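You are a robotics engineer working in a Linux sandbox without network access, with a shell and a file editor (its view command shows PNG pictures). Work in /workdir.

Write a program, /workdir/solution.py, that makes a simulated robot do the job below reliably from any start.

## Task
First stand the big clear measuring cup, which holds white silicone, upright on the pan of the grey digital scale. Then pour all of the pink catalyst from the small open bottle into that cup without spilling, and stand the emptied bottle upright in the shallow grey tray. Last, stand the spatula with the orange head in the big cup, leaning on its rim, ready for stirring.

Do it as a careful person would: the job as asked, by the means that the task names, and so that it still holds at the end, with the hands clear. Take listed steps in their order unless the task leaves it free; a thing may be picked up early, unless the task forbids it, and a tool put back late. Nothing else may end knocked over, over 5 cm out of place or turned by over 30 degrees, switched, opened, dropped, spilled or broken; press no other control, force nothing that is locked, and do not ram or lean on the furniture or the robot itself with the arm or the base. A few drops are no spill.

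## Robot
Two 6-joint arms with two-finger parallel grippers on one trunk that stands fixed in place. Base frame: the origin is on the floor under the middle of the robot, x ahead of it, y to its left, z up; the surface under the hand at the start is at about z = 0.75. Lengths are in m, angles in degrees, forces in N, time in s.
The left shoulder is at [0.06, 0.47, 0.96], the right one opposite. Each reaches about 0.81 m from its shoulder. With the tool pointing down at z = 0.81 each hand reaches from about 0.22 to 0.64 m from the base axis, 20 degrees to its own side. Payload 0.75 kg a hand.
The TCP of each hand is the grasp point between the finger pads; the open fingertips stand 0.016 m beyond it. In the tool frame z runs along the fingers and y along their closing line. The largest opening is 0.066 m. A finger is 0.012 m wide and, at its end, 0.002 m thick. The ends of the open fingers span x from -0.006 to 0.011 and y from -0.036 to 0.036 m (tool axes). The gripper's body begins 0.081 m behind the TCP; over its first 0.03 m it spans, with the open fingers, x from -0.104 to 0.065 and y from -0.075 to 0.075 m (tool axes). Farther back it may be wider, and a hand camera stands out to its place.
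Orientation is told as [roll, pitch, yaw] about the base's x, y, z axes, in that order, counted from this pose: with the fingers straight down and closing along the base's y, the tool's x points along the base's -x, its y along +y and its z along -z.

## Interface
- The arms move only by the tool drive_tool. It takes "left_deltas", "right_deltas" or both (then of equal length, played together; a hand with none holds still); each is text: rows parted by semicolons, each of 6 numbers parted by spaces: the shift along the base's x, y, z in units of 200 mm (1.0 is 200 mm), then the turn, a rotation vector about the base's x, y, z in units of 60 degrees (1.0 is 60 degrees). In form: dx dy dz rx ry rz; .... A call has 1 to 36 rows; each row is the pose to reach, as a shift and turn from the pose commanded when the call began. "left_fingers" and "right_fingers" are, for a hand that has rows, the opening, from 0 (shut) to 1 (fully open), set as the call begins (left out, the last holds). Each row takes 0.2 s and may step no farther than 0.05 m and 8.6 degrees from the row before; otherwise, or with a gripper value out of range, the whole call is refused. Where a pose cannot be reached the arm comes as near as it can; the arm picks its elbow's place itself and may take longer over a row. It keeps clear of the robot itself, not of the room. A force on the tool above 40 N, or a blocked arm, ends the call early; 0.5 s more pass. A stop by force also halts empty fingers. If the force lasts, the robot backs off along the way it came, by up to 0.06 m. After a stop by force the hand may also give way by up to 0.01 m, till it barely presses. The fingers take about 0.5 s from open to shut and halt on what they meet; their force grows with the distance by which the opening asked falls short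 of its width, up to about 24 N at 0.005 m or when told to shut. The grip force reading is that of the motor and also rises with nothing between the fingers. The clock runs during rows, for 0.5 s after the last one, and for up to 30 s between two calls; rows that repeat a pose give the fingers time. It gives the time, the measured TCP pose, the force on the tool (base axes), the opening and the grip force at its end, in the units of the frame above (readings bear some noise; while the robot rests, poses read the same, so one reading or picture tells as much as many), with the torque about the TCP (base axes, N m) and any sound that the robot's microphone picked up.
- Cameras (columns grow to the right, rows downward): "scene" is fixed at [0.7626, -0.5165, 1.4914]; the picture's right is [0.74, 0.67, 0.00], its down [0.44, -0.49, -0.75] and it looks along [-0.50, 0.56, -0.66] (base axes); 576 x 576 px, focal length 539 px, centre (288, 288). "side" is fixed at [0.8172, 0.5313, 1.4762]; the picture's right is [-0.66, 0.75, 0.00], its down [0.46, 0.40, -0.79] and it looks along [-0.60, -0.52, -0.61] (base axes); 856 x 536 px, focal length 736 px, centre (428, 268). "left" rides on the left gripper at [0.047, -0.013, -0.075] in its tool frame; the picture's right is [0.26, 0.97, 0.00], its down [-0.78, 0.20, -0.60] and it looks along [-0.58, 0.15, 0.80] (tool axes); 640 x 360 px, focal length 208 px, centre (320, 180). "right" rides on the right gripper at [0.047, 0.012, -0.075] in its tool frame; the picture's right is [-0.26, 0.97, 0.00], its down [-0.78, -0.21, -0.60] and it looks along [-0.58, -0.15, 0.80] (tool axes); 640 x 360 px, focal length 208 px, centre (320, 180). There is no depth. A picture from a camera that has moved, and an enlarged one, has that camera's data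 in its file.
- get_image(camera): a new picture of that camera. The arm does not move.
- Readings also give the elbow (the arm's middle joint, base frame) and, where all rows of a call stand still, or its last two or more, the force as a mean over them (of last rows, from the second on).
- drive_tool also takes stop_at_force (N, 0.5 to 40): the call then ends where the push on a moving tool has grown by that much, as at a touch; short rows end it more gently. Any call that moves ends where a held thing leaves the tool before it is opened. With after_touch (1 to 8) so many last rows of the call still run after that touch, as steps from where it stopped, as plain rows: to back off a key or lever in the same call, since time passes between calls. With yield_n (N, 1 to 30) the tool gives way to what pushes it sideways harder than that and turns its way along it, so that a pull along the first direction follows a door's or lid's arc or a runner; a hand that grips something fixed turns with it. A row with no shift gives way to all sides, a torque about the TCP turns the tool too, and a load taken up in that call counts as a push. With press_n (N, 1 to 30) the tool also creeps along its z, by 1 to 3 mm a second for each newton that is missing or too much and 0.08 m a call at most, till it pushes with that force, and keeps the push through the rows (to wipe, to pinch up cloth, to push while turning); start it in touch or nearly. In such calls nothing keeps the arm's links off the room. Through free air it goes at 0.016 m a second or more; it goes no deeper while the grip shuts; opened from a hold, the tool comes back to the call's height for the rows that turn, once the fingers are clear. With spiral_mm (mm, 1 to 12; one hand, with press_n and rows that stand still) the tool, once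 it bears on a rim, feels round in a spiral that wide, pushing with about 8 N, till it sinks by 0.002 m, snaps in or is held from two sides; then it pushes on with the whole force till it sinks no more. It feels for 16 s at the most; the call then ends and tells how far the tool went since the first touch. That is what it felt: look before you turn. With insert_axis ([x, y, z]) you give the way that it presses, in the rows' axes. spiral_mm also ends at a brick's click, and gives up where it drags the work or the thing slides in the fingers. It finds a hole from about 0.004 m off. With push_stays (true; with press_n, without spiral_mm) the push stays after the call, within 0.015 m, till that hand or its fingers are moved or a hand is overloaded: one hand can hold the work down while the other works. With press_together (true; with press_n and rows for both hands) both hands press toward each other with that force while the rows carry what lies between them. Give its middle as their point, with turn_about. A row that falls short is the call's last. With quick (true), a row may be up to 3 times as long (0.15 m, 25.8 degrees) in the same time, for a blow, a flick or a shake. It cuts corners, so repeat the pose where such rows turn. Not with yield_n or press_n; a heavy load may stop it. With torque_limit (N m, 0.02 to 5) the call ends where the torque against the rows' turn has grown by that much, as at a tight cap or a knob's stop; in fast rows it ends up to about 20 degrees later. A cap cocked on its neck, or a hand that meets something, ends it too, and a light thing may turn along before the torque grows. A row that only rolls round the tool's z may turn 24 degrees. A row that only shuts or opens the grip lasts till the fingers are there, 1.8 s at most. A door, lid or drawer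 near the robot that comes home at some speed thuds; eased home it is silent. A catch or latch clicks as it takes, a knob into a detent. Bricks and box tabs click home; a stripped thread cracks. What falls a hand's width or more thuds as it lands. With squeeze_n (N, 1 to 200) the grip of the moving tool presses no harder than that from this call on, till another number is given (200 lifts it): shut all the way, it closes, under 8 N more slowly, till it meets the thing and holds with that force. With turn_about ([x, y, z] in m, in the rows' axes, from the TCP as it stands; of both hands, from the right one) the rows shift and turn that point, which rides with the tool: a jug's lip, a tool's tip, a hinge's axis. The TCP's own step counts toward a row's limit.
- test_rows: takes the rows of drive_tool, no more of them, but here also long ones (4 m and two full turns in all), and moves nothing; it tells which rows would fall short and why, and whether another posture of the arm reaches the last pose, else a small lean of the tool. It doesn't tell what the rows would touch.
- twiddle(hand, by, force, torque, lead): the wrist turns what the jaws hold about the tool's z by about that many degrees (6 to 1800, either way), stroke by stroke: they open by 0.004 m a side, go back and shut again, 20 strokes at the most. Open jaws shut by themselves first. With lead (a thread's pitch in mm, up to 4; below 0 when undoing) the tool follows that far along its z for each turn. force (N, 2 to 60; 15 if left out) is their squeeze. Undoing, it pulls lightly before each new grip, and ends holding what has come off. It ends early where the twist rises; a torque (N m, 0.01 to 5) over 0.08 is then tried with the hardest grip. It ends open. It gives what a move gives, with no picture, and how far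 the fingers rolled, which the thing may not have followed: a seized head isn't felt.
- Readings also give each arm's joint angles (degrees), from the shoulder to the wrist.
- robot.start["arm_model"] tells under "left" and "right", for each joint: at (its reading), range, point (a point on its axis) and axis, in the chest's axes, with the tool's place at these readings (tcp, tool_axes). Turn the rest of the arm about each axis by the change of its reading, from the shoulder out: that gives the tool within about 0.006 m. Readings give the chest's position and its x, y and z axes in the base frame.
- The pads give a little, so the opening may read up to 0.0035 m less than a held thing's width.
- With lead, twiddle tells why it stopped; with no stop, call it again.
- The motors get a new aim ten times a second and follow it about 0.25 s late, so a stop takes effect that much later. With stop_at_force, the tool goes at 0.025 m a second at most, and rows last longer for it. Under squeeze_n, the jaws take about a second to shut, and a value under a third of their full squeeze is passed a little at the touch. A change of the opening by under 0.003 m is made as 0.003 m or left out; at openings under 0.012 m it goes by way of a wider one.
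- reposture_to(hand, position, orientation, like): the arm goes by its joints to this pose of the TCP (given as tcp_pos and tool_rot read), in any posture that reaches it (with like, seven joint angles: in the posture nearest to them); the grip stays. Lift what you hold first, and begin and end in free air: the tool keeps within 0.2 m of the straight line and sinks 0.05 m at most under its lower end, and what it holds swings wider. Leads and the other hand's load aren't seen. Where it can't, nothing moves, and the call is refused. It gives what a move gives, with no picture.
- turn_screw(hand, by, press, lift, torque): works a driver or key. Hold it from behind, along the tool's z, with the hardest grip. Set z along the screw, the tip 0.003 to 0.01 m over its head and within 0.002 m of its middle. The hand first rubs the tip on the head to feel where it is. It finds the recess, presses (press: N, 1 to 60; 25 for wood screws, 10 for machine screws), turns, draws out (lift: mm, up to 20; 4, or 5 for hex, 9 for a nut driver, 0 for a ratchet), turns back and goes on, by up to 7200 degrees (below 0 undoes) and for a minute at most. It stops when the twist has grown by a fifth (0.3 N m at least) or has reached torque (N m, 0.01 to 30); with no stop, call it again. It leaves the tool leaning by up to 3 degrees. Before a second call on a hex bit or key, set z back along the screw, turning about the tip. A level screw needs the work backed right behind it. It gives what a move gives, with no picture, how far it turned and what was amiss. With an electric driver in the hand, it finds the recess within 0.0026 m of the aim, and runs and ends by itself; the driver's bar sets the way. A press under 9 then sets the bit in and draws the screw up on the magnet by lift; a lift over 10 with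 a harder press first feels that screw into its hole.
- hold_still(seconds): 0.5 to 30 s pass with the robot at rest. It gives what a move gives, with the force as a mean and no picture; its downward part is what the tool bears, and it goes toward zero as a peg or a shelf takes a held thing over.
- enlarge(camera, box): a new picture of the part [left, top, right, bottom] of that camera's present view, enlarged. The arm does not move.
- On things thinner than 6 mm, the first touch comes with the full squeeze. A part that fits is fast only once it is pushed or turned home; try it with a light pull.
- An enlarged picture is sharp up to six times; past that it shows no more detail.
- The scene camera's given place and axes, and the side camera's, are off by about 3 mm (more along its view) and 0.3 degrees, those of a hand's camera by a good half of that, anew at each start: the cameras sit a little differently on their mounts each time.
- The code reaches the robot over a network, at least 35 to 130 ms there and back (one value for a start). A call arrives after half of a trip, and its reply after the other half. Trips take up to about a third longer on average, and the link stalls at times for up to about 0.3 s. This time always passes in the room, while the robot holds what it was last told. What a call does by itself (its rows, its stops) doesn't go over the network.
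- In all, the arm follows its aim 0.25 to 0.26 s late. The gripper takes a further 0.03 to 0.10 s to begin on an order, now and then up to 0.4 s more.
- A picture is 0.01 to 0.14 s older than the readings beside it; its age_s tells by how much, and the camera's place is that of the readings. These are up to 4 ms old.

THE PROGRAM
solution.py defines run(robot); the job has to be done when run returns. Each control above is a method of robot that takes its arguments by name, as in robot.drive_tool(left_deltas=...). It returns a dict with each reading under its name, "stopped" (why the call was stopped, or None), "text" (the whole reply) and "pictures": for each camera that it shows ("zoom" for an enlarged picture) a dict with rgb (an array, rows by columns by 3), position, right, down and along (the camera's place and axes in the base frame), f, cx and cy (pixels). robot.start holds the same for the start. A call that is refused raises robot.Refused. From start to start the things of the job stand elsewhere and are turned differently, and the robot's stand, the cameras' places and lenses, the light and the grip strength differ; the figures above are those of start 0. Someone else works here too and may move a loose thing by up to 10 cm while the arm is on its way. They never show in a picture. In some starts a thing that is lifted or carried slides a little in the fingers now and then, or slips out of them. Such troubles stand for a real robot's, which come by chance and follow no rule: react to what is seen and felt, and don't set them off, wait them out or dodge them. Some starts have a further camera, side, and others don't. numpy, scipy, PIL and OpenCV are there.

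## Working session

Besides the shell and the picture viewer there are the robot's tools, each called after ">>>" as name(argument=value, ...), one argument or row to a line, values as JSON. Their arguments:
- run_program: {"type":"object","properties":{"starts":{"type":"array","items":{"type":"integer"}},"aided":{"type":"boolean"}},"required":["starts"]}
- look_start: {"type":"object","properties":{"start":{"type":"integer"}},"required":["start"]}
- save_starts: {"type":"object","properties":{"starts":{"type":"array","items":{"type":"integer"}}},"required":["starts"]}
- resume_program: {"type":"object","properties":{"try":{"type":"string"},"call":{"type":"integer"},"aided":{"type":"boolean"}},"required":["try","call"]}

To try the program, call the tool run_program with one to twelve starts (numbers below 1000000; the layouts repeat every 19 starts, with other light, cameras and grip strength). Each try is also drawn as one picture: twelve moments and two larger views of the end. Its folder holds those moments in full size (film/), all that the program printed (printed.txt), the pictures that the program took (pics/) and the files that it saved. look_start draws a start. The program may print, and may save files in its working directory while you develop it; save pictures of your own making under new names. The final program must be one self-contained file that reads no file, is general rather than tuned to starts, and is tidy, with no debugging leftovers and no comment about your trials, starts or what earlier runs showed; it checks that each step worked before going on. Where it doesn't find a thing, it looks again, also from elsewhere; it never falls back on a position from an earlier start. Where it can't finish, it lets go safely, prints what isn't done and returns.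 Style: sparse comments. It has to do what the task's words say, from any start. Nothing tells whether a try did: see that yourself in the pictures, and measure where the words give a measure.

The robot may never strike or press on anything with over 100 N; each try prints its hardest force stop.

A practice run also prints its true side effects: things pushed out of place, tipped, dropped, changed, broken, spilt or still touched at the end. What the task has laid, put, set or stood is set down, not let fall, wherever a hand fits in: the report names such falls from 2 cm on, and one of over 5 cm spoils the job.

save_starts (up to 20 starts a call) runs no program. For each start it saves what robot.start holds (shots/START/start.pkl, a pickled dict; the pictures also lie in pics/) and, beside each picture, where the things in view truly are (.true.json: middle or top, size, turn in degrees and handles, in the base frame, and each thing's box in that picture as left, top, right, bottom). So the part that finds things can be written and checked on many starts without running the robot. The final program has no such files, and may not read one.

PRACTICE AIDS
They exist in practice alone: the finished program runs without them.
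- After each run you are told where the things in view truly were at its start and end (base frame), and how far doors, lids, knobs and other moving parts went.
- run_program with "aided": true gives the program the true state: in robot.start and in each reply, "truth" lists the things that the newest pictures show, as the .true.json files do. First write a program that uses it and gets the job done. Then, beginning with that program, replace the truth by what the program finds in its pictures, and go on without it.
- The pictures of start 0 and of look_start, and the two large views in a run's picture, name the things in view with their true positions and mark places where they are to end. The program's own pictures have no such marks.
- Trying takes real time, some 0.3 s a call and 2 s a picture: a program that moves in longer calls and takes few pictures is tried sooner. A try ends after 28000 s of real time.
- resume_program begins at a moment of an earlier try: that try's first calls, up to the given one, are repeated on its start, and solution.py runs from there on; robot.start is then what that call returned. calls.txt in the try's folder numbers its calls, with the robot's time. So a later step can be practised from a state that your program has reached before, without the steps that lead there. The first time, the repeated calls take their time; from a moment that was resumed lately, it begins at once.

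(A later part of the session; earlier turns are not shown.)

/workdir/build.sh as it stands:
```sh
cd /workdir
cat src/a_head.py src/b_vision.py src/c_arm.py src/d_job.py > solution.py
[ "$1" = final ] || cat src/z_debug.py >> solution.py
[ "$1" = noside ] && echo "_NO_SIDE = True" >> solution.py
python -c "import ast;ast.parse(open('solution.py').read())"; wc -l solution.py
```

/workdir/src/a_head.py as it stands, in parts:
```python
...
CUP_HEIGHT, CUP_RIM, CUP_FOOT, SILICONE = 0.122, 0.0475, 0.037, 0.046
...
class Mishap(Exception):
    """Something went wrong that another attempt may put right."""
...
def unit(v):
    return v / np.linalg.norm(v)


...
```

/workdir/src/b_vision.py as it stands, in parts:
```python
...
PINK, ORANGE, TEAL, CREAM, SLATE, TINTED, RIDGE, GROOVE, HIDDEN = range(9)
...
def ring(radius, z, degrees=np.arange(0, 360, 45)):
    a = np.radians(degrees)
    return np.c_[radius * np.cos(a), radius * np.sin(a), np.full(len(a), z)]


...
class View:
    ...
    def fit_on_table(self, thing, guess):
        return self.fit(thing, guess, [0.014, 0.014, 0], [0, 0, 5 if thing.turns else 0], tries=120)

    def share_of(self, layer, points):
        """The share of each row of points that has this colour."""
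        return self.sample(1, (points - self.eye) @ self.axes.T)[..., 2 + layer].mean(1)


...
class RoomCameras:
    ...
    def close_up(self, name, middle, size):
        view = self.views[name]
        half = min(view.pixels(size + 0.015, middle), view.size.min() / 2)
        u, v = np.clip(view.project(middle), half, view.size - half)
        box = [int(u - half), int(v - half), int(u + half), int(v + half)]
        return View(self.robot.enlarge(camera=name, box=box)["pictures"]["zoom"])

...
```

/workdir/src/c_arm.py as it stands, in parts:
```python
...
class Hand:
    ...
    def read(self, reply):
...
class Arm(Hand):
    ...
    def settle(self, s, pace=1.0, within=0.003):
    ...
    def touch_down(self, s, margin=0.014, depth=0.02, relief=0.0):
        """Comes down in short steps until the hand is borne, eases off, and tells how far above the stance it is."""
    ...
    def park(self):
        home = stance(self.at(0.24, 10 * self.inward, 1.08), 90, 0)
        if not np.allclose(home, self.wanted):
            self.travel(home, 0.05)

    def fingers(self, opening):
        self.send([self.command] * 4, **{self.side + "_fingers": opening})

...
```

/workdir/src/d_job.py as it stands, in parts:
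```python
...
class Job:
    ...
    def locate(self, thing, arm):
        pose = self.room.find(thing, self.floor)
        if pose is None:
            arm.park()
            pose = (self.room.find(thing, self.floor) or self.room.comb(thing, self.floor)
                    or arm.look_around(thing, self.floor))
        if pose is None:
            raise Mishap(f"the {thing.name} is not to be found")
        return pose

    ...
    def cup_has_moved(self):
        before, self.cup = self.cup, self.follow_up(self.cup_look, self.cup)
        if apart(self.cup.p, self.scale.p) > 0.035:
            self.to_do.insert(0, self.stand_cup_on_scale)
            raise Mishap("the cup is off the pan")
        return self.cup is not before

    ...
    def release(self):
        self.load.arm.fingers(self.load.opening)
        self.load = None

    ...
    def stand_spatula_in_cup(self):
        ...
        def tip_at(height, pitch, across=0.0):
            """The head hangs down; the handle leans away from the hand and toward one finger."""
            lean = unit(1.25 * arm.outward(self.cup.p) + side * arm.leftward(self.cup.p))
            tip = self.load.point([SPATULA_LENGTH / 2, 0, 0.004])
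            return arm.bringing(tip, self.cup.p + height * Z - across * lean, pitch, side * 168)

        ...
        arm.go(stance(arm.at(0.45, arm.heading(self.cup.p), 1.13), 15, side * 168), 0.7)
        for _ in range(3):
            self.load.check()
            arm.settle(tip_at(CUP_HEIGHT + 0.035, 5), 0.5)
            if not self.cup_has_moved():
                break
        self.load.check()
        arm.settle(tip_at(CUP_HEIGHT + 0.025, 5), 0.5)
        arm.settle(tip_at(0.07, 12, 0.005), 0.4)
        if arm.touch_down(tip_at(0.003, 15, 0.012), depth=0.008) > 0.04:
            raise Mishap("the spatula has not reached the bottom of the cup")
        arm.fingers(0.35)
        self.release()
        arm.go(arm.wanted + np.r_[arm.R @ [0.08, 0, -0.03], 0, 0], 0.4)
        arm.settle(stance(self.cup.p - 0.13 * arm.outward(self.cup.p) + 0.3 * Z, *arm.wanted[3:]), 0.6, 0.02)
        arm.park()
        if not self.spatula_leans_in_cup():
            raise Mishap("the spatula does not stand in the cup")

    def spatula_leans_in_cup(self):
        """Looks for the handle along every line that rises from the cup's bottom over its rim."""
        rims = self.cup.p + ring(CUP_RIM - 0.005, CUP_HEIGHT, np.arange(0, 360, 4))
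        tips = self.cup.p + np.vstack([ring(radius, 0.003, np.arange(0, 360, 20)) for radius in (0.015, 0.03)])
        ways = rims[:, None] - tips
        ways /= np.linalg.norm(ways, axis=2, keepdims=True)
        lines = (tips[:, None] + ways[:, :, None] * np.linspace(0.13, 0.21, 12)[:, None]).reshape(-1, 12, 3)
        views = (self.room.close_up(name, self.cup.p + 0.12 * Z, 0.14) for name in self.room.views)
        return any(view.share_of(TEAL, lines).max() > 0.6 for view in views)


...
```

```bash
cd /workdir && cat src/a_head.py src/c_arm.py src/z_debug.py
```

```text
"""Cup onto the scale, catalyst into the cup, bottle into the tray, spatula into the cup."""
import re
from collections import namedtuple
from copy import copy
from functools import partial

import cv2
import numpy as np
from scipy import ndimage
from scipy.spatial.transform import Rotation

X, Y, Z = np.eye(3)
FINGERS_DOWN = np.diag([-1.0, 1.0, -1.0])
FINGERTIP, WRIST = 0.016, 0.2
TABLE = 0.75

CUP_HEIGHT, CUP_RIM, CUP_FOOT, SILICONE = 0.122, 0.0475, 0.037, 0.046
BOTTLE_HEIGHT, BOTTLE_RADIUS, MOUTH_RADIUS = 0.108, 0.0225, 0.009
PAN_HEIGHT, PAN_HALF = 0.025, 0.068
TRAY_LENGTH, TRAY_WIDTH, TRAY_HEIGHT, TRAY_FLOOR = 0.18, 0.11, 0.022, 0.003
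SPATULA_LENGTH, HEAD_LENGTH = 0.22, 0.08

Pose = namedtuple("Pose", "p R")


class Mishap(Exception):
    """Something went wrong that another attempt may put right."""


def turn(axis, degrees):
    return Rotation.from_rotvec(np.radians(degrees) * np.asarray(axis, float)).as_matrix()


def unit(v):
    return v / np.linalg.norm(v)


def flat(v):
    return np.array([v[0], v[1], 0.0])


def apart(a, b):
    return np.hypot(a[0] - b[0], a[1] - b[1])


def bearing(v):
    return np.degrees(np.arctan2(v[1], v[0]))


def wrap(degrees):
    return (degrees + 180) % 360 - 180


def angle_between(a, b):
    return np.degrees(np.arccos(np.clip(unit(a) @ unit(b), -1, 1)))


# ---------------------------------------------------------------- arms

UP = np.array([0, 0, 1.0, 0, 0])
ROLL_LIMIT = 174


def stance(p, pitch, roll):
    """The tool stays in the arm's upright plane: pitch 90 points down, roll turns about the fingers."""
    return np.r_[p, pitch, roll]


def slide(grip, later):
    """How far the part of a thing that was between the pads has moved."""
    return np.linalg.norm(later.p - later.R @ grip.R.T @ grip.p)


class Hand:
    """Where a hand truly is: its readings, corrected by what its camera sees of known things."""

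    def __init__(self, robot, side):
        self.robot, self.side = robot, side
        self.shoulder = np.add(robot.start["chest position"], robot.start["arm_model"][side]["point"][1])
        # Errors of the six joints, of the arm's place in the room and of the camera's place on the hand.
        self.errors = np.zeros(12)
        self.doubt = np.diag(np.r_[np.radians([1, 1, 1, 3, 2.5, 3.5]), [0.003] * 3, [0.002] * 3] ** 2)
        self.read(robot.start)

    def heading(self, p):
        return bearing(p[:3] - self.shoulder)

    def outward(self, p):
        return unit(flat(p[:3] - self.shoulder))

    def leftward(self, p):
        return np.cross(Z, self.outward(p))

    def read(self, reply):
        p = np.array(reply[self.side + "_tcp_pos"], float)
        R = Rotation.from_euler("xyz", reply[self.side + "_tool_rot"], degrees=True).as_matrix() @ FINGERS_DOWN
        self.reading = Pose(p, R)
        self.width = reply[self.side + "_gripper_width"]
        self.upward_force = reply[self.side + "_contact_force"][2]
        self.joints = [float(q) for q in reply[self.side + "_joint angles"]]
        across, wrist = self.leftward(p), p - WRIST * R[:, 2]
        axes = np.array([Z, across, across, turn(across, -self.joints[5]) @ R[:, 2], across, R[:, 2]])
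        pivots = np.array([self.shoulder, self.shoulder, reply[self.side + "_elbow"], wrist, wrist, wrist])
        self.effects = np.block([[np.cross(axes, p - pivots).T, np.eye(3), R], [axes.T, np.zeros((3, 6))]])
        self.reckon()

    def reckon(self):
        error = self.effects[:, :9] @ self.errors[:9]
        self.p, self.R = self.reading.p + error[:3], Rotation.from_rotvec(error[3:]).as_matrix() @ self.reading.R

    def aim(self, view):
        """The hand camera's view, seen from its corrected place."""
        change, view = self.R @ self.reading.R.T, copy(view)
        view.eye = self.p + change @ (view.eye - self.reading.p) + self.R @ self.errors[9:]
        view.axes = view.axes @ change.T
        return view

    def learn(self, thing, seen, known, trusted):
        """A Kalman step from a thing that stands upright at a known place."""
        middle = seen.p + seen.R[:, 2] * thing.height / 2
        miss = np.r_[known.p + Z * thing.height / 2 - middle, np.cross(seen.R[:, 2], Z)[:2],
                     np.radians(wrap(bearing(known.R[:, 0]) - bearing(seen.R[:, 0])))]
        effects = self.effects + np.r_[np.cross(self.effects[3:].T, middle - self.p).T, np.zeros((3, 12))]
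        expected = effects @ self.doubt @ effects.T
        noise = np.r_[0.003, 0.003, 0.003, np.radians([1.5, 1.5, 1.5 if thing.turns else 1e3])] ** 2
        if not trusted or (miss ** 2 / (np.diag(expected) + noise))[[0, 1, 5]].sum() > 12:
            noise[[0, 1, 5]] = 1e3
        gain = self.doubt @ effects.T @ np.linalg.inv(expected + np.diag(noise))
        self.errors += gain @ miss
        self.doubt -= gain @ effects @ self.doubt
        self.reckon()

    def fit(self, view, thing, guess):
        variance = np.diag(self.effects @ self.doubt @ self.effects.T)
        shift = np.sqrt(variance[:3] + np.array([0.008, 0.008, 0.003]) ** 2)
        pose, score = self.aim(view).fit(thing, guess, shift, np.degrees(np.sqrt(variance[3:])) + 0.5, pivot=self.p)
        return pose if score > thing.enough else None

    def sight(self, thing, guess, learn=False, trusted=True, view=None):
        """The standing thing near the guess, or None."""
        view = view or take_view(self.robot, self.side)
        pose = self.fit(view, thing, guess)
        if pose and learn:
            self.learn(thing, pose, guess, trusted)
            pose = self.fit(view, thing, Pose(flat(pose.p + guess.p) / 2 + guess.p[2] * Z, guess.R))
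        if pose is None:
            return None
        return Pose(pose.p + (pose.R[:, 2] - Z) * thing.height * 0.7, turn(Z, bearing(pose.R[:, 0])))

    def own_view(self):
        """The hand camera's view in the tool's axes."""
        view = self.aim(take_view(self.robot, self.side))
        view.eye, view.axes = self.R.T @ (view.eye - self.p), view.axes @ self.R
        return view

    def held(self, thing, grip):
        """The present pose of a held thing in the tool's axes, or the earlier one if it does not show."""
        pose, score = self.own_view().fit(thing, grip, [0.012, 0.002, 0.01], [2, 7, 2], pivot=np.zeros(3))
        return pose if score > thing.enough else grip


class Arm(Hand):
    """The joints are soft, so what is commanded is the wanted stance plus an offset that is learnt on the way."""

    def __init__(self, robot, side):
        super().__init__(robot, side)
        self.inward = -np.sign(self.shoulder[1])
        self.lose_track()

    def at(self, radius, heading, z):
        return flat(self.shoulder) + turn(Z, heading) @ X * radius + z * Z

    def frame(self, s):
        return turn(Z, self.heading(s)) @ turn(Y, s[3] - 90) @ FINGERS_DOWN @ turn(Z, s[4])

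    def bringing(self, point, place, pitch, roll):
        """The stance that brings a point given in the tool's axes to this place."""
        s = stance(place, pitch, roll)
        for _ in range(6):
            s[:3] = place - self.frame(s) @ point
        return s

    def lose_track(self):
        """After a stop the commanded pose is known only roughly, until the next swing."""
        p, R = self.reading
        pitch = np.degrees(np.arctan2(-R[2, 2], R[:, 2] @ self.outward(p)))
        rolled = self.frame(stance(p, pitch, 0)).T @ R
        self.command = stance(p, pitch, np.clip(bearing(rolled[:, 0]), -ROLL_LIMIT, ROLL_LIMIT))
        self.wanted = np.r_[self.p, self.command[3:]]
        self.offset = self.command - self.wanted

    def call(self, control, **arguments):
        """Returns the number of a row that stuck at a straight wrist, or 0."""
        try:
            reply = control(**arguments)
        except self.robot.Refused as refusal:
            self.wanted = self.command - self.offset
            raise Mishap(f"the {self.side} arm refused a move: {refusal}")
        self.read(reply)
        stuck = re.search(r"row (\d+): the arm can't take that pose from this posture", reply["text"])
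        if reply["stopped"] or "out of reach" in reply["text"] and not stuck:
            self.lose_track()
            raise Mishap(reply["stopped"] or f"the {self.side} hand fell short")
        return int(stuck[1]) if stuck else 0

    def reposture(self, command):
        """Goes by the joints, with the forearm unrolled, which a straight wrist does not upset."""
        angles = Rotation.from_matrix(self.frame(command) @ FINGERS_DOWN.T).as_euler("xyz", degrees=True)
        self.call(self.robot.reposture_to, hand=self.side, position=command[:3].tolist(), orientation=angles.tolist(),
                  like=[*self.joints[:4], 0.0, 0.0, float(command[4] * self.inward)])
        self.command = command

    def send(self, commands, **options):
        while commands:
            part, back = commands[:36], self.frame(self.command).T
            rows = [np.r_[(s[:3] - self.command[:3]) / 0.2,
                          Rotation.from_matrix(self.frame(s) @ back).as_rotvec(degrees=True) / 60] for s in part]
            text = "; ".join(" ".join(f"{value:.6f}" for value in row) for row in rows)
            stuck = self.call(self.robot.drive_tool, **{self.side + "_deltas": text}, **options)
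            if stuck:
                part = commands[:stuck + 1]
                self.reposture(part[-1])
            self.command, commands = part[-1], commands[len(part):]

    @staticmethod
    def feasible(s):
        """Keeps a command within the wrist's roll and off the robot's own deck."""
        nearest = np.interp(s[2], [0.815, 0.865, 0.9], [0.255 + 0.03 * np.cos(np.radians(s[3])), 0.2, 0])
        return np.r_[max(s[0], nearest), s[1:4], np.clip(s[4], -ROLL_LIMIT, ROLL_LIMIT)]

    def swing(self, s):
        self.reposture(self.feasible(s + self.offset))
        self.wanted = s.copy()

    def go(self, s, pace=1.0):
        """Moves smoothly, on a path that is straight in radius, heading and height."""
        ends = self.command, self.feasible(s + self.offset)
        a, b = (np.r_[apart(c, self.shoulder), self.heading(c), c[2:]] for c in ends)
        length = np.linalg.norm([b[0] - a[0], b[2] - a[2], np.radians(b[1] - a[1]) * max(a[0], b[0])])
        turning = abs(b[1] - a[1]) + np.linalg.norm(b[3:] - a[3:])
        shares = np.linspace(0, 1, int(max(length / 0.025, turning / 5) / pace) + 3)[1:]
        path = a + np.outer(shares ** 2 * (3 - 2 * shares), b - a)
        self.wanted = s.copy()
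        self.send([self.feasible(stance(self.at(*c[:3]), *c[3:])) for c in path])

    def shortfall(self):
        twist = Rotation.from_matrix(self.frame(self.wanted) @ self.R.T).as_rotvec(degrees=True)
        level = self.R[:, 2] * [1, 1, 0.1]
        return np.r_[self.wanted[:3] - self.p, twist @ self.leftward(self.p), twist @ level / (self.R[:, 2] @ level)]

    def correct(self, gain=1.0):
        limit = np.array([0.04, 0.04, 0.05, 10, 12])
        self.offset = np.clip(self.offset + gain * self.shortfall(), 0.02 * UP - limit, 0.02 * UP + limit)

    def settle(self, s, pace=1.0, within=0.003):
        if not np.allclose(s, self.wanted):
            self.go(s, pace)
        for _ in range(3):
            if np.all(np.abs(self.shortfall()) < within * np.array([1, 1, 1, 600, 600])):
                return
            self.correct()
            self.go(s, pace)

    def touch_down(self, s, margin=0.014, depth=0.02, relief=0.0):
        """Comes down in short steps until the hand is borne, eases off, and tells how far above the stance it is."""
        if self.p[2] > s[2] + margin + 0.012:
            self.go(s + (margin + 0.008) * UP, 0.5)
            self.offset[2] -= max(self.p[2] - self.wanted[2], 0)
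        self.go(s + min(margin, self.p[2] - s[2]) * UP, 0.5)
        free_lag, free_force = 0.005, 8.0
        while self.p[2] > s[2] - depth:
            height = self.p[2]
            self.go(self.wanted - 0.002 * UP)
            lag = self.p[2] - self.command[2]
            if lag > free_lag + 0.003 and height - self.p[2] < 0.001 or self.upward_force > free_force + 7:
                self.go(self.wanted + (max(lag - free_lag, 0.001) + relief) * UP)
                break
            if height - self.p[2] > 0.0012:
                free_lag, free_force = lag, np.clip(self.upward_force, 6, 12)
        return self.p[2] - s[2]

    def rise(self, z, pace=1.0):
        if self.wanted[2] < z:
            self.settle(self.wanted + (z - self.wanted[2]) * UP, pace, within=0.015)

    def overhead(self, s):
        radius = np.clip(apart(s, self.shoulder), 0.22, 0.46 + 0.2 * np.cos(np.radians(s[3])))
        return stance(self.at(radius, self.heading(s), max(1.06, s[2])), *s[3:])

    def withdraw(self):
        self.rise(0.91)
        self.settle(self.overhead(self.wanted), within=0.05)

    def travel(self, s, within=0.008):
        """Goes up, across above all that stands on the table, and down."""
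        self.withdraw()
        self.offset = 0.003 * UP
        self.swing(self.overhead(s))
        self.correct()
        self.settle(s, within=within)

    def park(self):
        home = stance(self.at(0.24, 10 * self.inward, 1.08), 90, 0)
        if not np.allclose(home, self.wanted):
            self.travel(home, 0.05)

    def fingers(self, opening):
        self.send([self.command] * 4, **{self.side + "_fingers": opening})

    def look_around(self, thing, floor):
        for radius, heading in ((0.25, 35), (0.25, 0), (0.3, 60), (0.45, 45), (0.45, 10)):
            self.travel(stance(self.at(radius, heading * self.inward, 1.08), 90, 0), 0.05)
            view = take_view(self.robot, self.side)
            for guess in self.aim(view).search(thing, floor):
                pose = self.sight(thing, guess, learn=True, trusted=False, view=view)
                if pose:
                    return Pose(flat(pose.p) + guess.p[2] * Z, pose.R)
        return None




# ================================================================ DEBUG HARNESS
import traceback, pickle, time
np.set_printoptions(suppress=True, linewidth=250, precision=3)
_S = dict(n=0, truth={}, t=0, log=[], fits=[], last=None, lines=[], track=[])
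_NAMES = {'big measuring cup': 'cup', 'catalyst bottle': 'bottle', 'drying tray': 'tray', 'mixing spatula': 'spatula', 'digital scale': 'scale'}
def _say(*a):
    _S['lines'].append('%6.1f ' % _S['t'] + ' '.join(str(x) for x in a))
class _Robot:
    def __init__(s, r):
        s._r = r; s.start = r.start; s.Refused = r.Refused; s._note(r.start)
        if globals().get('_NO_SIDE'):
            s.start = dict(r.start, pictures={k: v for k, v in r.start['pictures'].items() if k != 'side'})
    def _note(s, r):
        _S['t'] = r.get('t', _S['t'])
        for t in r.get('truth', []):
            if t['name'] in _NAMES:
                k = _NAMES[t['name']]; o = _S['truth'].get(k)
                if o is None or np.abs(np.subtract(o['centre'], t['centre'])).max() > .0015 or abs(o['tilt'] - t['tilt']) > 1:
                    _say('      TRUE', k, t['centre'], 'yaw', t['yaw'], 'tilt', t['tilt']); _S['truth'][k] = t
    def __getattr__(s, name):
        def call(**kw):
            r = getattr(s._r, name)(**kw); s._note(r); _S['calls'] = _S.get('calls', 0) + 1
            if name in ('get_image', 'enlarge'):
                _S['n'] += 1; _S['last'] = kw['camera'] + ('+' if name == 'enlarge' else '')
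            extra = {k: v for k, v in r.items() if not any(x in k for x in ('allow', 'stops so', 'left_', 'right_', 'chest', 'truth', 'pictures', 'text', 'stopped', 'age')) and k != 't'}
            if r.get('stopped') or (extra and name not in ('get_image', 'enlarge')): _say('  !!', name, r.get('stopped'), extra)
            _S['reply'] = r; _S['track'].append((_S['t'], name, dict(_S['truth']), [(a.p, a.R, a.width) for a in _S.get('arms', [])]))
            return r
        return call
def _wrap(cls, name, after):
    f = getattr(cls, name)
    def g(self, *a, **k):
        r = f(self, *a, **k); after(self, r, *a, **k); return r
    g.__name__ = name; setattr(cls, name, g)
def _view(self, r, picture): self.n, self.cam = _S['n'], _S['last']
_wrap(View, '__init__', _view)
def _fit(self, r, thing, guess, *a, **k):
    _S['fits'].append((self.n, self.cam, thing.name, tuple(guess), tuple(r[0]), float(r[1]), a, k, dict(_S['truth']), self.eye, self.axes))
    if self.cam not in ('scene', 'side'):
        _say('    fit', self.n, self.cam, thing.name, '%.2f' % r[1], 'seen %.2f' % self.share_seen(thing, r[0]), r[0].p, 'up', np.degrees(r[0].R[:2, 2]).round(1), 'yaw %.0f' % bearing(r[0].R[:, 0]))
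_wrap(View, 'fit', _fit)
def _go(self, r, s, *a, **k):
    rr = _S['reply']
    _say('        go', self.side[0], s, 'err', ((self.p - s[:3]) * 1000).round(1), 'off', (self.offset * [1000, 1000, 1000, 1, 1]).round(0), 'F', rr[self.side + '_contact_force'], 'w', self.width, 'q', np.round(self.joints).astype(int), '#%d' % _S['calls'])
_wrap(Arm, 'go', _go)
_wrap(Arm, 'swing', _go)
_wrap(Arm, 'call', lambda s, r, *a, **k: r and _say('  STUCK', r))
_wrap(Arm, 'fingers', lambda s, r, o: _say('  fingers', s.side, o, s.width))
_wrap(Arm, 'touch_down', lambda s, r, *a, **k: _say('  touch', s.side, round(r * 1000, 1)))
_wrap(Hand, 'sight', lambda s, r, t, *a, **k: _say('  sight', t.name, r and r.p))
_wrap(Hand, 'learn', lambda s, r, *a: _say('  learn', s.side, np.degrees(s.errors[:6]).round(1), (s.errors[6:] * 1000).round(1)))
_wrap(Hand, 'held', lambda s, r, t, g: _say('  held blind') if r is g else slide(g, r) < .004 or _say('  held', t.name, r and ((r.p - g.p) * 1000).round(1), 'turn', r and Rotation.from_matrix(r.R @ g.R.T).as_rotvec(degrees=True).round(1)))
_wrap(RoomCameras, 'find', lambda s, r, t, *a, **k: _say('  find', t.name, r and r.p))
_wrap(RoomCameras, 'comb', lambda s, r, t, *a, **k: _say('  comb', t.name, r and r.p))
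_wrap(RoomCameras, 'still_see', lambda s, r, t, *a, **k: _say('  still', t.name, r))
_wrap(View, 'share_of', lambda s, r, *a: _say('  share', s.n, s.cam, r.max().round(2)))
_wrap(Job, '__init__', lambda s, r, *a: _S.update(arms=[s.left, s.right]))
for _n in ('stand_cup_on_scale', 'pour_catalyst_into_cup', 'stand_bottle_in_tray', 'stand_spatula_in_cup'): _wrap(Job, _n, lambda s, r, _n=_n: _say('DONE', _n))
_init = Mishap.__init__
def _mishap(self, *a): _init(self, *a); _say('MISHAP', *a)
Mishap.__init__ = _mishap
_run = run
def run(robot):
    t0 = time.time()
    try:
        _run(_Robot(robot))
    except Exception:
        _say('CRASH', traceback.format_exc())
    open('trace.txt', 'w').write('\n'.join(_S['lines']) + '\n')
    pickle.dump(_S['track'], open('track.pkl', 'wb'))
    pickle.dump(_S['fits'], open('fits.pkl', 'wb'))
    print('t', _S['t'], 'real %.0f' % (time.time() - t0), 'pics', _S['n'], 'done', sum('DONE' in l for l in _S['lines']), [l.strip()[:60].replace('MISHAP the ', '') for l in _S['lines'] if 'MISHAP' in l or 'CRASH' in l or 'STUCK' in l][:5])
```

```bash
cd /workdir && cat src/b_vision.py; cat src/e5.py; cat t_block.py; cat tr.sh; ls runs
```

```text
# ---------------------------------------------------------------- shapes

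PINK, ORANGE, TEAL, CREAM, SLATE, TINTED, RIDGE, GROOVE, HIDDEN = range(9)


class Sketch:
    """Edges and colour probes of a thing, in its own frame (origin under its middle)."""

    def __init__(self):
        self.edges, self.probes = [], []

    def curve(self, points, weight, one_sided=False):
        """A one-sided curve is seen only from the right of the way it runs."""
        points = np.asarray(points, float)
        steps = np.diff(points, axis=0)
        steps /= np.linalg.norm(steps, axis=1, keepdims=True)
        share = np.full(len(steps), weight / len(steps))
        self.edges.append(np.c_[(points[1:] + points[:-1]) / 2, steps, share, one_sided * np.cross(steps, Z)])

    def line(self, start, end, weight, count=8):
        self.curve(np.linspace(start, end, count + 1), weight)

    def arc(self, radius, z, weight, half=180, count=48):
        self.curve(ring(radius, z, np.linspace(-half, half, count + 1)), weight)

    def colour(self, layer, points, weight):
        points = np.asarray(points, float)
        self.probes.append(np.c_[points, np.tile([layer, weight / len(points)], (len(points), 1))])

    def done(self):
        self.edges = np.vstack(self.edges).astype(np.float32)
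        self.probes = np.vstack(self.probes).astype(np.float32)
        return self


def ring(radius, z, degrees=np.arange(0, 360, 45)):
    a = np.radians(degrees)
    return np.c_[radius * np.cos(a), radius * np.sin(a), np.full(len(a), z)]


def rectangle(length, width, corner, z):
    points = []
    for k, (sx, sy) in enumerate([(1, 1), (-1, 1), (-1, -1), (1, -1)]):
        middle = [sx * (length / 2 - corner), sy * (width / 2 - corner), 0]
        points += list(middle + ring(corner, z, 90 * k + np.array([0, 30, 60, 90])))
    points = np.array(points + points[:1])
    along = np.r_[0, np.cumsum(np.linalg.norm(np.diff(points, axis=0), axis=1))]
    return np.array([np.interp(np.linspace(0, along[-1], 65), along, c) for c in points.T]).T


def patch(xs, ys, z):
    return [(x, y, z) for x in xs for y in ys]


def cup_radius(z):
    return CUP_FOOT + 0.0085 * z / CUP_HEIGHT


def outline_angle(radius, distance):
    return np.degrees(np.arccos(min(radius / max(distance, 1e-6), 1)))


def cup_sketch(distance, mixed=False):
    """Round things are sketched as seen from their +x side, this far from their axis."""
    s = Sketch()
    s.arc(CUP_RIM, CUP_HEIGHT - 0.0015, 0.6 if mixed else 0.45)
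    if distance > 0.15:
        half = outline_angle(CUP_FOOT, distance)
        s.arc(CUP_FOOT, 0, 0.13, half - 10, 14)
        for side in (-half, half):
            s.line(*(ring(cup_radius(z), z, [side])[0] for z in (0.005, 0.1)), 0.06)
    layer, level = (PINK, SILICONE + 0.012) if mixed else (CREAM, SILICONE)
    if not mixed:
        s.arc(cup_radius(level) - 0.0005, level, 0.3, count=36)
    s.colour(layer, np.r_[ring(0.012, level), ring(0.028, level)], 0.3)
    s.colour(layer, ring(0.06, level, [60, 90, 120, -60, -90, -120]), -0.3)
    if mixed:
        s.colour(layer, ring(0.036, level, np.arange(0, 360, 20)), 0.15)
        s.colour(layer, ring(0.046, level, np.arange(80, 281, 20)), -0.15)
    return s.done()


def bottle_sketch(distance, filled=True):
    s = Sketch()
    half = outline_angle(BOTTLE_RADIUS, distance)
    s.arc(BOTTLE_RADIUS - 0.0015, 0.001, 0.2, half - 10, 16)
    for z in (0.01, 0.045, 0.054):
        s.arc(BOTTLE_RADIUS, z, 0.1, half - 10, 16)
    for z in (0.01, 0.054):
        s.curve(ring(BOTTLE_RADIUS, z, np.linspace(half + 20, 340 - half, 17)), 0.02 if filled else 0.1)
    s.colour(TEAL, ring(BOTTLE_RADIUS, 0.0495, np.linspace(10 - half, half - 10, 9)), 0.15)
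    s.arc(0.0125, 0.0925, 0.2, count=20)
    s.colour(GROOVE, ring(0.0113, 0.0925, np.arange(0, 360, 15)), 0.3)
    s.colour(GROOVE, np.r_[ring(0.0113, 0.086), ring(0.0113, 0.099)], -0.2)
    for side in (-half, half):
        s.line(*(ring(BOTTLE_RADIUS, z, [side])[0] for z in (0.004, 0.07)), 0.225, 14)
        s.line(*(ring(MOUTH_RADIUS, z, [side])[0] for z in (0.095, 0.107)), 0.05, 4)
    liquid = np.vstack([ring(0.019, z, [-50, 0, 50]) for z in (0.005, 0.02, 0.035)] + [ring(0.012, 0.05)])
    s.colour(PINK, liquid, 0.5 * filled)
    s.colour(PINK, patch([0], [-0.036, 0.036], 0.05) + patch([0], [-0.036, 0.036], 0.02)
             + patch([0.032], [-0.012, 0.012], 0), -0.5 * filled)
    return s.done()


def scale_sketch(_):
    """The origin is under the middle of the pan; the keys lie toward -x."""
    s = Sketch()
    s.curve(rectangle(0.137, 0.14, 0.02, PAN_HEIGHT), 0.6)
    s.curve(rectangle(0.185, 0.145, 0.022, 0.02) - 0.022 * X, 0.3)
    for y in (-0.047, 0.047):
        s.curve(ring(0.008, 0.022, np.linspace(0, 360, 9)) + [-0.091, y, 0], 0.05)
    s.colour(SLATE, patch([-0.055, 0, 0.055], [-0.055, 0, 0.055], PAN_HEIGHT), 0.5)
    s.colour(SLATE, patch([-0.09, 0.11], [-0.02, 0.02], 0.02) + patch([0], [-0.11, 0.11], 0.02), -0.5)
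    return s.done()


def tray_sketch(_):
    s = Sketch()
    rim = rectangle(TRAY_LENGTH - 0.002, TRAY_WIDTH - 0.002, 0.008, TRAY_HEIGHT)
    s.curve(rim, 0.7)
    s.curve(rectangle(TRAY_LENGTH, TRAY_WIDTH, 0.009, 0), 0.5, one_sided=True)
    s.curve(rectangle(TRAY_LENGTH - 0.005, TRAY_WIDTH - 0.005, 0.007, TRAY_FLOOR)[::-1], 0.3, one_sided=True)
    s.colour(RIDGE, rim[1:], 0.5)
    s.colour(TINTED, patch([-0.06, 0, 0.06], [-0.025, 0.025], TRAY_FLOOR), -0.5)
    return s.done()


def spatula_sketch(_):
    """The head lies toward +x."""
    s = Sketch()
    tip, neck, z = SPATULA_LENGTH / 2, SPATULA_LENGTH / 2 - HEAD_LENGTH, 0.005
    for side in (-1, 1):
        s.line([-tip, side * 0.0075, z], [neck, side * 0.0075, z], 0.22, 16)
        s.line([neck, side * 0.007, z], [neck + 0.02, side * 0.017, z], 0.06, 3)
        s.line([neck + 0.02, side * 0.017, z], [tip, side * 0.017, z], 0.12, 8)
    s.line([tip, -0.013, z], [tip, 0.013, z], 0.12, 5)
    s.line([-tip, -0.005, z], [-tip, 0.005, z], 0.04, 2)
    s.line([neck, -0.005, z], [neck, 0.005, z], 0.04, 2)
    s.colour(ORANGE, patch(np.linspace(neck + 0.02, tip - 0.006, 5), [-0.009, 0.009], z), 0.5)
    s.colour(TEAL, patch(np.linspace(0.006 - tip, neck - 0.006, 10), [0], z), 0.5)
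    return s.done()


Thing = namedtuple("Thing", "name sketch turns size height enough")
CUP = Thing("cup", cup_sketch, 0, 0.09, CUP_HEIGHT, 0.42)
MIXTURE = Thing("cup with catalyst", partial(cup_sketch, mixed=True), 0, 0.09, CUP_HEIGHT, 0.42)
BOTTLE = Thing("bottle", bottle_sketch, 0, 0.075, BOTTLE_HEIGHT, 0.68)
BARE_BOTTLE = Thing("empty bottle", partial(bottle_sketch, filled=False), 0, 0.075, BOTTLE_HEIGHT, 0.55)
SCALE = Thing("scale", scale_sketch, 360, 0.15, PAN_HEIGHT, 0.8)
TRAY = Thing("tray", tray_sketch, 180, 0.125, TRAY_HEIGHT, 0.65)
SPATULA = Thing("spatula", spatula_sketch, 360, 0.135, 0.008, 1.2)


# ---------------------------------------------------------------- pictures

def ramp(x, low, high):
    return np.clip((x - low) / (high - low), 0, 1)


class View:
    """A picture turned into maps of edge direction and colour, with its camera."""

    def __init__(self, picture):
        self.eye = np.array(picture["position"], float)
        self.axes = np.array([picture[k] for k in ("right", "down", "along")], float)
        self.f, self.centre = picture["f"], np.array([picture["cx"], picture["cy"]])
        self.rgb = np.asarray(picture["rgb"])
        self.size = np.array(self.rgb.shape[1::-1])
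        lab = cv2.GaussianBlur(self.white_balanced_lab(), (0, 0), 0.7)
        self.colours = self.colour_maps(lab)
        self.edges = self.edge_maps(lab) * (1 - self.colours[..., HIDDEN, None])
        self.blurred = {}

    def white_balanced_lab(self):
        rgb = self.rgb.astype(np.float32) / 255
        top, low = rgb.max(2), rgb.min(2)
        pale = (top - low < 0.2 * top) & (top < 0.99) & (top > 0.35)
        if pale.sum() > 100:
            pale &= top >= np.percentile(top[pale], 40)
            rgb = np.clip(0.8 * rgb / np.median(rgb[pale], axis=0), 0, 1)
        return cv2.cvtColor(rgb.astype(np.float32), cv2.COLOR_RGB2Lab)

    @staticmethod
    def colour_maps(lab):
        light, a, b = np.moveaxis(lab, 2, 0)
        chroma, hue = np.hypot(a, b), np.degrees(np.arctan2(b, a))

        def near(middle, width):
            return ramp(np.abs(wrap(hue - middle)), width + 8, width)

        dark = ((light < 36) & (chroma < 8)).astype(np.uint8)
        dark = cv2.morphologyEx(dark, cv2.MORPH_OPEN, np.ones((7, 7), np.uint8))
        ridge = cv2.morphologyEx(light, cv2.MORPH_TOPHAT, np.ones((7, 7), np.uint8))
        groove = cv2.morphologyEx(light, cv2.MORPH_BLACKHAT, np.ones((13, 13), np.uint8))
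        return np.dstack([
            near(30, 11) * ramp(chroma, 6, 16),
            near(57, 7) * ramp(chroma, 22, 34),
            near(-150, 14) * ramp(chroma, 4, 10),
            near(92, 30) * ramp(b, 1.5, 5) * ramp(chroma, 16, 12) * ramp(light, 55, 65),
            near(-98, 22) * ramp(chroma, 2.5, 5) * ramp(chroma, 16, 12) * ramp(light, 76, 68),
            ramp(chroma, 5, 9),
            ramp(ridge, 1.5, 6),
            ramp(groove, 6, 22) * ramp(chroma, 16, 10),
            cv2.dilate(dark, np.ones((7, 7), np.uint8)),
        ]).astype(np.float32)

    @staticmethod
    def edge_maps(lab):
        """Twice the edge's direction as a vector, whose length saturates above the grain."""
        gx = cv2.Sobel(lab, cv2.CV_32F, 1, 0, scale=0.125)
        gy = cv2.Sobel(lab, cv2.CV_32F, 0, 1, scale=0.125)
        xx, yy, xy = (gx * gx).sum(2), (gy * gy).sum(2), (gx * gy).sum(2)
        grain = max(5 * np.percentile(xx + yy, 35), 0.3)
        return np.dstack([xx - yy, 2 * xy]) / (xx + yy + grain)[..., None]

    def project(self, points):
        q = (points - self.eye) @ self.axes.T
        return self.centre + self.f * q[..., :2] / np.maximum(q[..., 2:], 1e-3)

    def pixels(self, metres, point):
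        return metres * self.f / max((point - self.eye) @ self.axes[2], 0.03)

    def sample(self, blur, points):
        """Edge and colour maps at points given in the camera's axes."""
        blur = round(2 ** (round(2 * np.log2(max(blur, 0.7))) / 2), 1)
        if blur not in self.blurred:
            self.blurred[blur] = cv2.GaussianBlur(np.dstack([self.edges, self.colours]), (0, 0), blur)
        depth = np.maximum(points[..., 2], 1e-3)
        u, v = (np.float32(self.centre[k] - 0.5 + self.f * points[..., k] / depth) for k in (0, 1))
        return cv2.remap(self.blurred[blur], u, v, cv2.INTER_LINEAR)

    def match(self, thing, ps, Rs, blur, sketch):
        """How well the thing fits the picture in each of these poses."""
        if not thing.turns:
            local = np.einsum("kji,kj->ki", Rs, self.eye - ps)
            Rs = Rs @ Rotation.from_euler("z", np.arctan2(local[:, 1:2], local[:, :1])).as_matrix()
        M = np.float32(self.axes @ Rs).transpose(0, 2, 1)
        origin = np.float32((ps - self.eye) @ self.axes.T)[:, None]
        points, along = sketch.edges[:, :3] @ M + origin, sketch.edges[:, 3:6] @ M
        du, dv = (along[..., k] * points[..., 2] - points[..., k] * along[..., 2] for k in (0, 1))
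        maps = self.sample(blur, points)
        fit = (maps[..., 0] * (dv * dv - du * du) - maps[..., 1] * 2 * du * dv) / (du * du + dv * dv + 1e-12)
        if sketch.edges[:, 7:].any():
            fit *= ((sketch.edges[:, 7:] @ M) * points).sum(2) <= 0
        maps = self.sample(blur, sketch.probes[:, :3] @ M + origin)
        colours = maps[:, np.arange(len(sketch.probes)), 2 + sketch.probes[:, 3].astype(int)]
        return fit @ sketch.edges[:, 6] * max(blur / 2, 1) ** 0.5 + colours @ sketch.probes[:, 4]

    def sketch(self, thing, pose):
        return thing.sketch(np.linalg.norm((pose.R.T @ (self.eye - pose.p))[:2]))

    def share_seen(self, thing, pose):
        edges = self.sketch(thing, pose).edges
        uv = self.project(pose.p + edges[:, :3] @ pose.R.T).astype(int)
        inside = np.all((uv >= 0) & (uv < self.size), axis=1)
        clear = 1 - self.colours[uv[inside, 1], uv[inside, 0], HIDDEN]
        return clear @ edges[inside, 6] / edges[:, 6].sum()

    def search(self, thing, floor, keep=3):
        """The likeliest poses of the thing anywhere on the table."""
        step = 0.012 if thing.turns else 0.006
        xs, ys = np.meshgrid(np.arange(0.18, 0.71, step), np.arange(-0.6, 0.6, step))
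        ps = np.c_[xs.ravel(), ys.ravel(), floor(thing, xs.ravel(), ys.ravel())]
        middle = self.eye + self.axes[2] * (TABLE - self.eye[2]) / self.axes[2, 2]
        sketch, blur = thing.sketch(0.5), self.pixels(0.45 * step, middle)
        turns = [turn(Z, yaw) for yaw in np.arange(0, max(thing.turns, 1), 10)]
        scores = np.array([self.match(thing, ps, np.tile(R, (len(ps), 1, 1)), blur, sketch) for R in turns])
        best = scores.max(0).reshape(xs.shape)
        peaks = np.flatnonzero(best == ndimage.maximum_filter(best, int(0.05 / step)))
        peaks = peaks[np.argsort(-best.ravel()[peaks])[:keep]]
        return [Pose(ps[k], turns[scores[:, k].argmax()]) for k in peaks]

    def fit(self, thing, guess, shift, twist, pivot=None, tries=300):
        """The best pose near the guess, and its score.

        shift (m) and twist (degrees) say how far off it may be along and about each base axis.
        """
        rng = np.random.default_rng(0)
        spread = np.r_[np.ones(3) * shift, np.radians(np.ones(3) * twist)]
        pivot = guess.p if pivot is None else pivot
        sketch = self.sketch(thing, guess)
        middle = guess.p + guess.R[:, 2] * thing.height / 2
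        reach = spread[:3].max() + spread[3:].max() * max(np.linalg.norm(middle - pivot), 0.05)
        finest = np.clip(self.pixels(0.0006, middle), 1, 2)

        def poses(samples):
            turns = Rotation.from_rotvec(samples[:, 3:] * spread[3:]).as_matrix()
            return pivot + turns @ (guess.p - pivot) + samples[:, :3] * spread[:3], turns @ guess.R

        def scores(samples, blur):
            return self.match(thing, *poses(samples), blur, sketch) - 0.015 * (samples ** 2).sum(1)

        def narrow_down(coarsest, first):
            mean, root = np.zeros(6), np.eye(6)
            for k, blur in enumerate([*np.geomspace(coarsest, finest, 11), finest, finest, finest]):
                samples = mean + rng.standard_normal((tries if k else first, 6)) @ root.T
                elite = samples[np.argsort(-scores(samples, blur))[:tries // 10]]
                mean = elite.mean(0)
                root = np.linalg.cholesky(1.2 * np.cov(elite.T) + 0.15 * root @ root.T + 1e-7 * np.eye(6))
            return mean

        results = np.array([narrow_down(np.clip(self.pixels(share * reach, middle), 1.5, limit), count * tries)
                            for share, limit, count in ((0.4, 11, 4), (0.2, 6, 8), (0.1, 3, 16))])
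        ps, Rs = poses(results[[scores(results, finest).argmax()]])
        pose = Pose(ps[0], Rs[0])
        return pose, self.match(thing, ps, Rs, finest, sketch)[0] / max(self.share_seen(thing, pose), 0.65)

    def fit_on_table(self, thing, guess):
        return self.fit(thing, guess, [0.014, 0.014, 0], [0, 0, 5 if thing.turns else 0], tries=120)

    def share_of(self, layer, points):
        """The share of each row of points that has this colour."""
        return self.sample(1, (points - self.eye) @ self.axes.T)[..., 2 + layer].mean(1)


def take_view(robot, camera):
    return View(robot.get_image(camera=camera)["pictures"][camera])


class RoomCameras:
    def __init__(self, robot):
        self.robot = robot
        self.views = {name: View(picture) for name, picture in robot.start["pictures"].items()
                      if name in ("scene", "side")}

    def close_up(self, name, middle, size):
        view = self.views[name]
        half = min(view.pixels(size + 0.015, middle), view.size.min() / 2)
        u, v = np.clip(view.project(middle), half, view.size - half)
        box = [int(u - half), int(v - half), int(u + half), int(v + half)]
        return View(self.robot.enlarge(camera=name, box=box)["pictures"]["zoom"])

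    def close_fit(self, name, thing, guess):
        return self.close_up(name, guess.p + Z * thing.height / 2, thing.size).fit_on_table(thing, guess)

    def still_see(self, thing, pose):
        fits = (self.close_fit(name, thing, pose) for name in self.views)
        return any(score > 1.2 * thing.enough and apart(now.p, pose.p) < 0.015 for now, score in fits)

    def find(self, thing, floor):
        """Ranks the likely places in the whole pictures, then checks the best ones enlarged."""
        self.views = {name: take_view(self.robot, name) for name in self.views}
        views, ranked = self.views.values(), []
        for guess in [guess for view in views for guess in view.search(thing, floor)]:
            if all(apart(guess.p, pose.p) > 0.015 for _, pose in ranked):
                fits = sorted((view.fit_on_table(thing, guess) for view in views), key=lambda fit: -fit[1])
                ranked.append((fits[0][1] + 0.5 * sum(score for _, score in fits[1:]), fits[0][0]))
        for _, guess in sorted(ranked, key=lambda entry: -entry[0])[:2]:
            fits = [self.close_fit(name, thing, guess)
                    for name, view in self.views.items() if view.share_seen(thing, guess) > 0.35]
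            poses = [pose for pose, score in sorted(fits, key=lambda fit: -fit[1]) if score > thing.enough]
            if poses:
                return Pose(np.mean([pose.p for pose in poses if apart(pose.p, poses[0].p) < 0.025], 0), poses[0].R)
        return None

    def comb(self, thing, floor):
        """Searches the table piece by piece in enlarged pictures."""
        for name in self.views:
            for middle in np.array(patch([0.32, 0.55], [-0.1, 0.15, -0.35, 0.4], TABLE + thing.height / 2)):
                view = self.close_up(name, middle, 0.17)
                for guess in view.search(thing, floor):
                    if view.fit_on_table(thing, guess)[1] > 0.8 * thing.enough:
                        pose, score = self.close_fit(name, thing, guess)
                        if score > thing.enough:
                            return pose
        return None

def run(robot):
    E=Exp(robot); L,R=E.L,E.R
    try:
        R.jump([.30,-.40,1.1],90,0); L.jump([.3,.45,1.1],90,0)
        for cam in ('scene','side'):
            E.snap('all',cam)
            for n,h in (('big measuring cup',.09),('catalyst bottle',.075),('drying tray',.125),('mixing spatula',.135),('digital scale',.14)):
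                if n in E.tr: E.snap('zoom '+n,cam,E.tr[n]['centre'],h)
        def P(A,r,hd,z): return np.array([A.shoulder[0]+r*np.cos(np.radians(hd)),A.shoulder[1]+r*np.sin(np.radians(hd)),z])
        for r,hd,z,pitch,roll in [(.35,35,1.0,90,0),(.45,55,1.0,90,0),(.45,55,1.0,90,-90),(.45,50,1.0,90,90),(.5,45,1.0,90,160),(.4,50,1.0,90,-160),(.55,55,.98,90,0),
              (.55,58,.98,65,0),(.4,55,.98,65,0),(.36,55,.96,50,0),(.5,58,.96,50,0),(.5,58,.96,40,-50),(.5,55,.98,25,-110),(.55,58,.98,15,-165),(.65,55,1.0,15,-165),(.45,55,1.0,10,-165),(.45,55,1.0,10,165),(.65,55,1.0,10,165),(.5,62,.98,25,100),(.36,60,.9,28,0),(.36,60,.86,28,0)]:
            R.go(P(R,r,hd,z),pitch,roll,tag='cal',step=.04,turn=8); E.snap('cal','right')
        R.go(P(R,.36,60,1.0),40,0); R.go([.30,-.40,1.1],90,0)
        for r,hd,z,pitch,roll in [(.35,-35,1.0,90,0),(.45,-50,1.0,90,0),(.45,-50,1.0,85,90),(.35,-25,1.0,85,90),(.55,-50,.98,85,90),(.5,-45,1.0,90,-90),(.5,-50,1.0,60,0),(.45,-50,1.0,10,165)]:
            L.go(P(L,r,hd,z),pitch,roll,tag='cal',step=.04,turn=8); E.snap('cal','left')
    finally: E.done()
from vt import *
import pickle,glob
np.set_printoptions(suppress=True,precision=0,linewidth=200)
face=np.array([(x,y,-.081) for x in np.linspace(-.104,0,27) for y in np.linspace(-.05,.05,21)])
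for run in sorted(sum([glob.glob('runs/%s_start*'%a) for a in sys.argv[1:]],[])):
    T=pickle.load(open(run+'/track.pkl','rb')); T=[(t,name,tr,arms) for (t,name,tr,_),(_,_,_,arms) in zip(T,T[1:]) if arms]
    k=[i for i,x in enumerate(T) if .009<x[3][1][2]<0.019 and x[2]['spatula']['tilt']>40]
    if not k: continue
    print(run[5:]); c0=np.array(T[k[0]][2]['cup']['centre'])
    for i in [k[-1]-6,k[-1]-3,k[-1],k[-1]+1,k[-1]+2,k[-1]+3,k[-1]+4]:
        t,name,tr,arms=T[i]; p,R,w=arms[1]; c=np.array(tr['cup']['centre']); P=p+face@R.T; P=P[P[:,2]<c[2]+.061]
        d=(np.hypot(*(P-c)[:,:2].T)-cup_radius(P[:,2]-.775)-.002).min() if len(P) else 9
        s=tr['spatula']; 
        print('   %.0f'%t,name[:5],'w %.0f'%(w*1000),'block gap %.0f'%(d*1000),'cup',(c-c0)*1000,'tcp-cup',(p-c)*1000,'spat-cup',(np.array(s['centre'])-c)*1000,s['tilt'],'low %.0f'%((s['foot_top_z'][0]-.775)*1000))
# tr.sh run [from] [to] : condensed trace (-a as 4th arg: with moves)
f=/workdir/runs/$1/trace.txt
python - "$f" "${2:-0}" "${3:-9999}" "$4" <<'P'
import sys,re
L=open(sys.argv[1]).read().split('\n'); out=[]; pend={}
for l in L:
    try: t=float(l.split()[0])
    except: 
        if l.strip() and 'File' in l and 'solution' in l: out.append(l.strip())
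        elif re.match(r'\S+(Error|Mishap)',l): out.append(l[:200])
        continue
    if not float(sys.argv[2])<=t<=float(sys.argv[3]): continue
    l=re.sub(r' +',' ',l).strip().replace('[ ','[').replace(' ]',']')
    if sys.argv[4]!='-a':
        if ' go ' in l or '+ ' in l: continue
        if 'TRUE' in l: pend[l.split()[2]]=l; continue
        out+=pend.values(); pend={}
    else: l=re.sub(r' F \[.*?\]','',l)
    out.append(l[:170])
print('\n'.join(out+list(pend.values())))
P
002_start0
005_start0
006_start0
007_start0
008_start0
009_start1
009_start1018
009_start23
009_start27
009_start32
010_start0
011_start0
012_start0
013_start0
013_start4
013_start9
014_start0
014_start2
014_start3
014_start5
014_start6
014_start7
015_start7
016_start10
016_start11
016_start12
016_start6
016_start7
016_start8
017_start13
017_start14
017_start15
017_start16
017_start17
017_start18
018_start13
018_start14
018_start15
018_start16
018_start17
018_start18
019_start15
020_start15
021_start15
022_start15
```

```bash
cd /workdir && rm -rf src_018 && cp -r src src_018 && python - <<'E'
s=open('src/d_job.py').read()
s=s.replace("lean = unit(1.25 * arm.outward","lean = unit(1.8 * arm.outward")
s=s.replace("""        arm.settle(tip_at(0.07, 12, 0.005), 0.4)
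        if arm.touch_down(tip_at(0.003, 15, 0.012), depth=0.008) > 0.04:
            raise Mishap("the spatula has not reached the bottom of the cup")
        arm.fingers(0.35)
        self.release()
""","""        arm.settle(tip_at(0.07, 14, 0.005), 0.4)
        arm.settle(tip_at(0.025, 21, 0.015), 0.4)
        if arm.touch_down(tip_at(0.003, 22, 0.016), depth=0.008) > 0.04:
            raise Mishap("the spatula has not reached the bottom of the cup")
        arm.fingers(0.35)
        self.release()
        self.robot.hold_still(seconds=2)
""")
s=s.replace("""        rims = self.cup.p + ring(CUP_RIM - 0.005, CUP_HEIGHT, np.arange(0, 360, 4))
        tips = self.cup.p + np.vstack([ring(radius, 0.003, np.arange(0, 360, 20)) for radius in (0.015, 0.03)])
        ways = rims[:, None] - tips
        ways /= np.linalg.norm(ways, axis=2, keepdims=True)
        lines = (tips[:, None] + ways[:, :, None] * np.linspace(0.13, 0.21, 12)[:, None]).reshape(-1, 12, 3)
        views = (self.room.close_up(name, self.cup.p + 0.12 * Z, 0.14) for name in self.room.views)
        return any(view.share_of(TEAL, lines).max() > 0.6 for view in views)
""","""        rims = np.vstack([ring(CUP_RIM - inset, CUP_HEIGHT, np.arange(0, 360, 4)) for inset in (0.002, 0.008)])
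        tips = np.vstack([ring(radius, 0.003, np.arange(0, 360, 20)) for radius in (0.015, 0.03)])
        ways = rims[:, None] - tips
        ways /= np.linalg.norm(ways, axis=2, keepdims=True)
        lines = (tips[:, None] + ways[:, :, None] * np.linspace(0.13, 0.21, 12)[:, None]).reshape(-1, 12, 3)
        for name in self.room.views:
            view = self.room.close_up(name, self.cup.p + 0.1 * Z, 0.14)
            cup, score = view.fit_on_table(self.cup_look, self.cup)
            if view.share_of(TEAL, lines + (cup if score > self.cup_look.enough else self.cup).p).max() > 0.6:
                return True
        return False
""")
s=s.replace("""        arm.park()
        if not self.spatula_leans_in_cup():
""","""        arm.park()
        self.cup_has_moved()
        if not self.spatula_leans_in_cup():
""")
open('src/d_job.py','w').write(s)
E
sh build.sh; sh tr.sh 018_start15 255 300 | head -40; cat show.py
```

```text
1147 solution.py
256.3 TRUE spatula [0.41, -0.325, 1.058] yaw -143.0 tilt 1
256.3 still cup with catalyst True
263.7 TRUE spatula [0.357, -0.109, 1.072] yaw -91.0 tilt 75
263.7 fit 67 right spatula 2.03 seen 0.79 [-0.055 0. 0.019] up [2.4 -1.1] yaw 180
263.7 held spatula [2.4 0.9 6.2] turn [-0.1 -3.3 -0.7]
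270.5 TRUE spatula [0.427, 0.066, 1.038] yaw -60.0 tilt 84
270.5 still cup with catalyst True
270.5 fit 69 right spatula 1.98 seen 0.79 [-0.056 0.001 0.019] up [2.5 -1.2] yaw 180
287.7 TRUE spatula [0.442, 0.068, 0.886] yaw -86.0 tilt 74
290.7 touch right 3.3
292.7 TRUE cup [0.449, 0.063, 0.836] yaw -127.0 tilt 0
292.7 TRUE spatula [0.464, 0.091, 0.881] yaw -125.0 tilt 66
292.7 fingers right 0.35 0.0235
294.3 TRUE spatula [0.472, 0.078, 0.875] yaw -149.0 tilt 58
294.3 fingers right 0.6 0.0394
"""show.py run n n n ... : pictures with guess (blue) and fit (red)"""
from vt import *
import pickle,glob
def fits(run): return pickle.load(open(f'/workdir/runs/{run}/fits.pkl','rb'))
THINGS={t.name:t for t in globals().values() if isinstance(t,Thing)}
def overlay(run,n,plain=False):
    F=util.runpics(run); p=util.loadpic(F[n]); v=View(p); im=v.rgb.copy()
    for f in [f for f in fits(run) if f[0]==n][-1:]:
        if f[0]==n and not plain and f[2] in THINGS:
            v.eye,v.axes=f[9],f[10]
            if '-g' in sys.argv: im=draw(v,THINGS[f[2]],Pose(*f[3]),im,(0,0,255))
            im=draw(v,THINGS[f[2]],Pose(*f[4]),im); cv2.putText(im,'%s %.2f'%(f[2],f[5]),(5,45),0,.6,(255,0,0),2)
    cv2.putText(im,'%s #%d'%(run,n),(5,20),0,.6,(255,0,0),2)
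    k=min(640/im.shape[1],400/im.shape[0]); return cv2.resize(im,None,fx=k,fy=k,interpolation=cv2.INTER_AREA) if k<1 else im
if __name__=='__main__':
    ims=[]
    for a in sys.argv[1:]:
        if 'start' in a: run=a
        elif a[0]!='-': ims.append(overlay(run,int(a),'-p' in sys.argv))
    util.save('z',ims,2 if len(ims)<=4 else 3)
```

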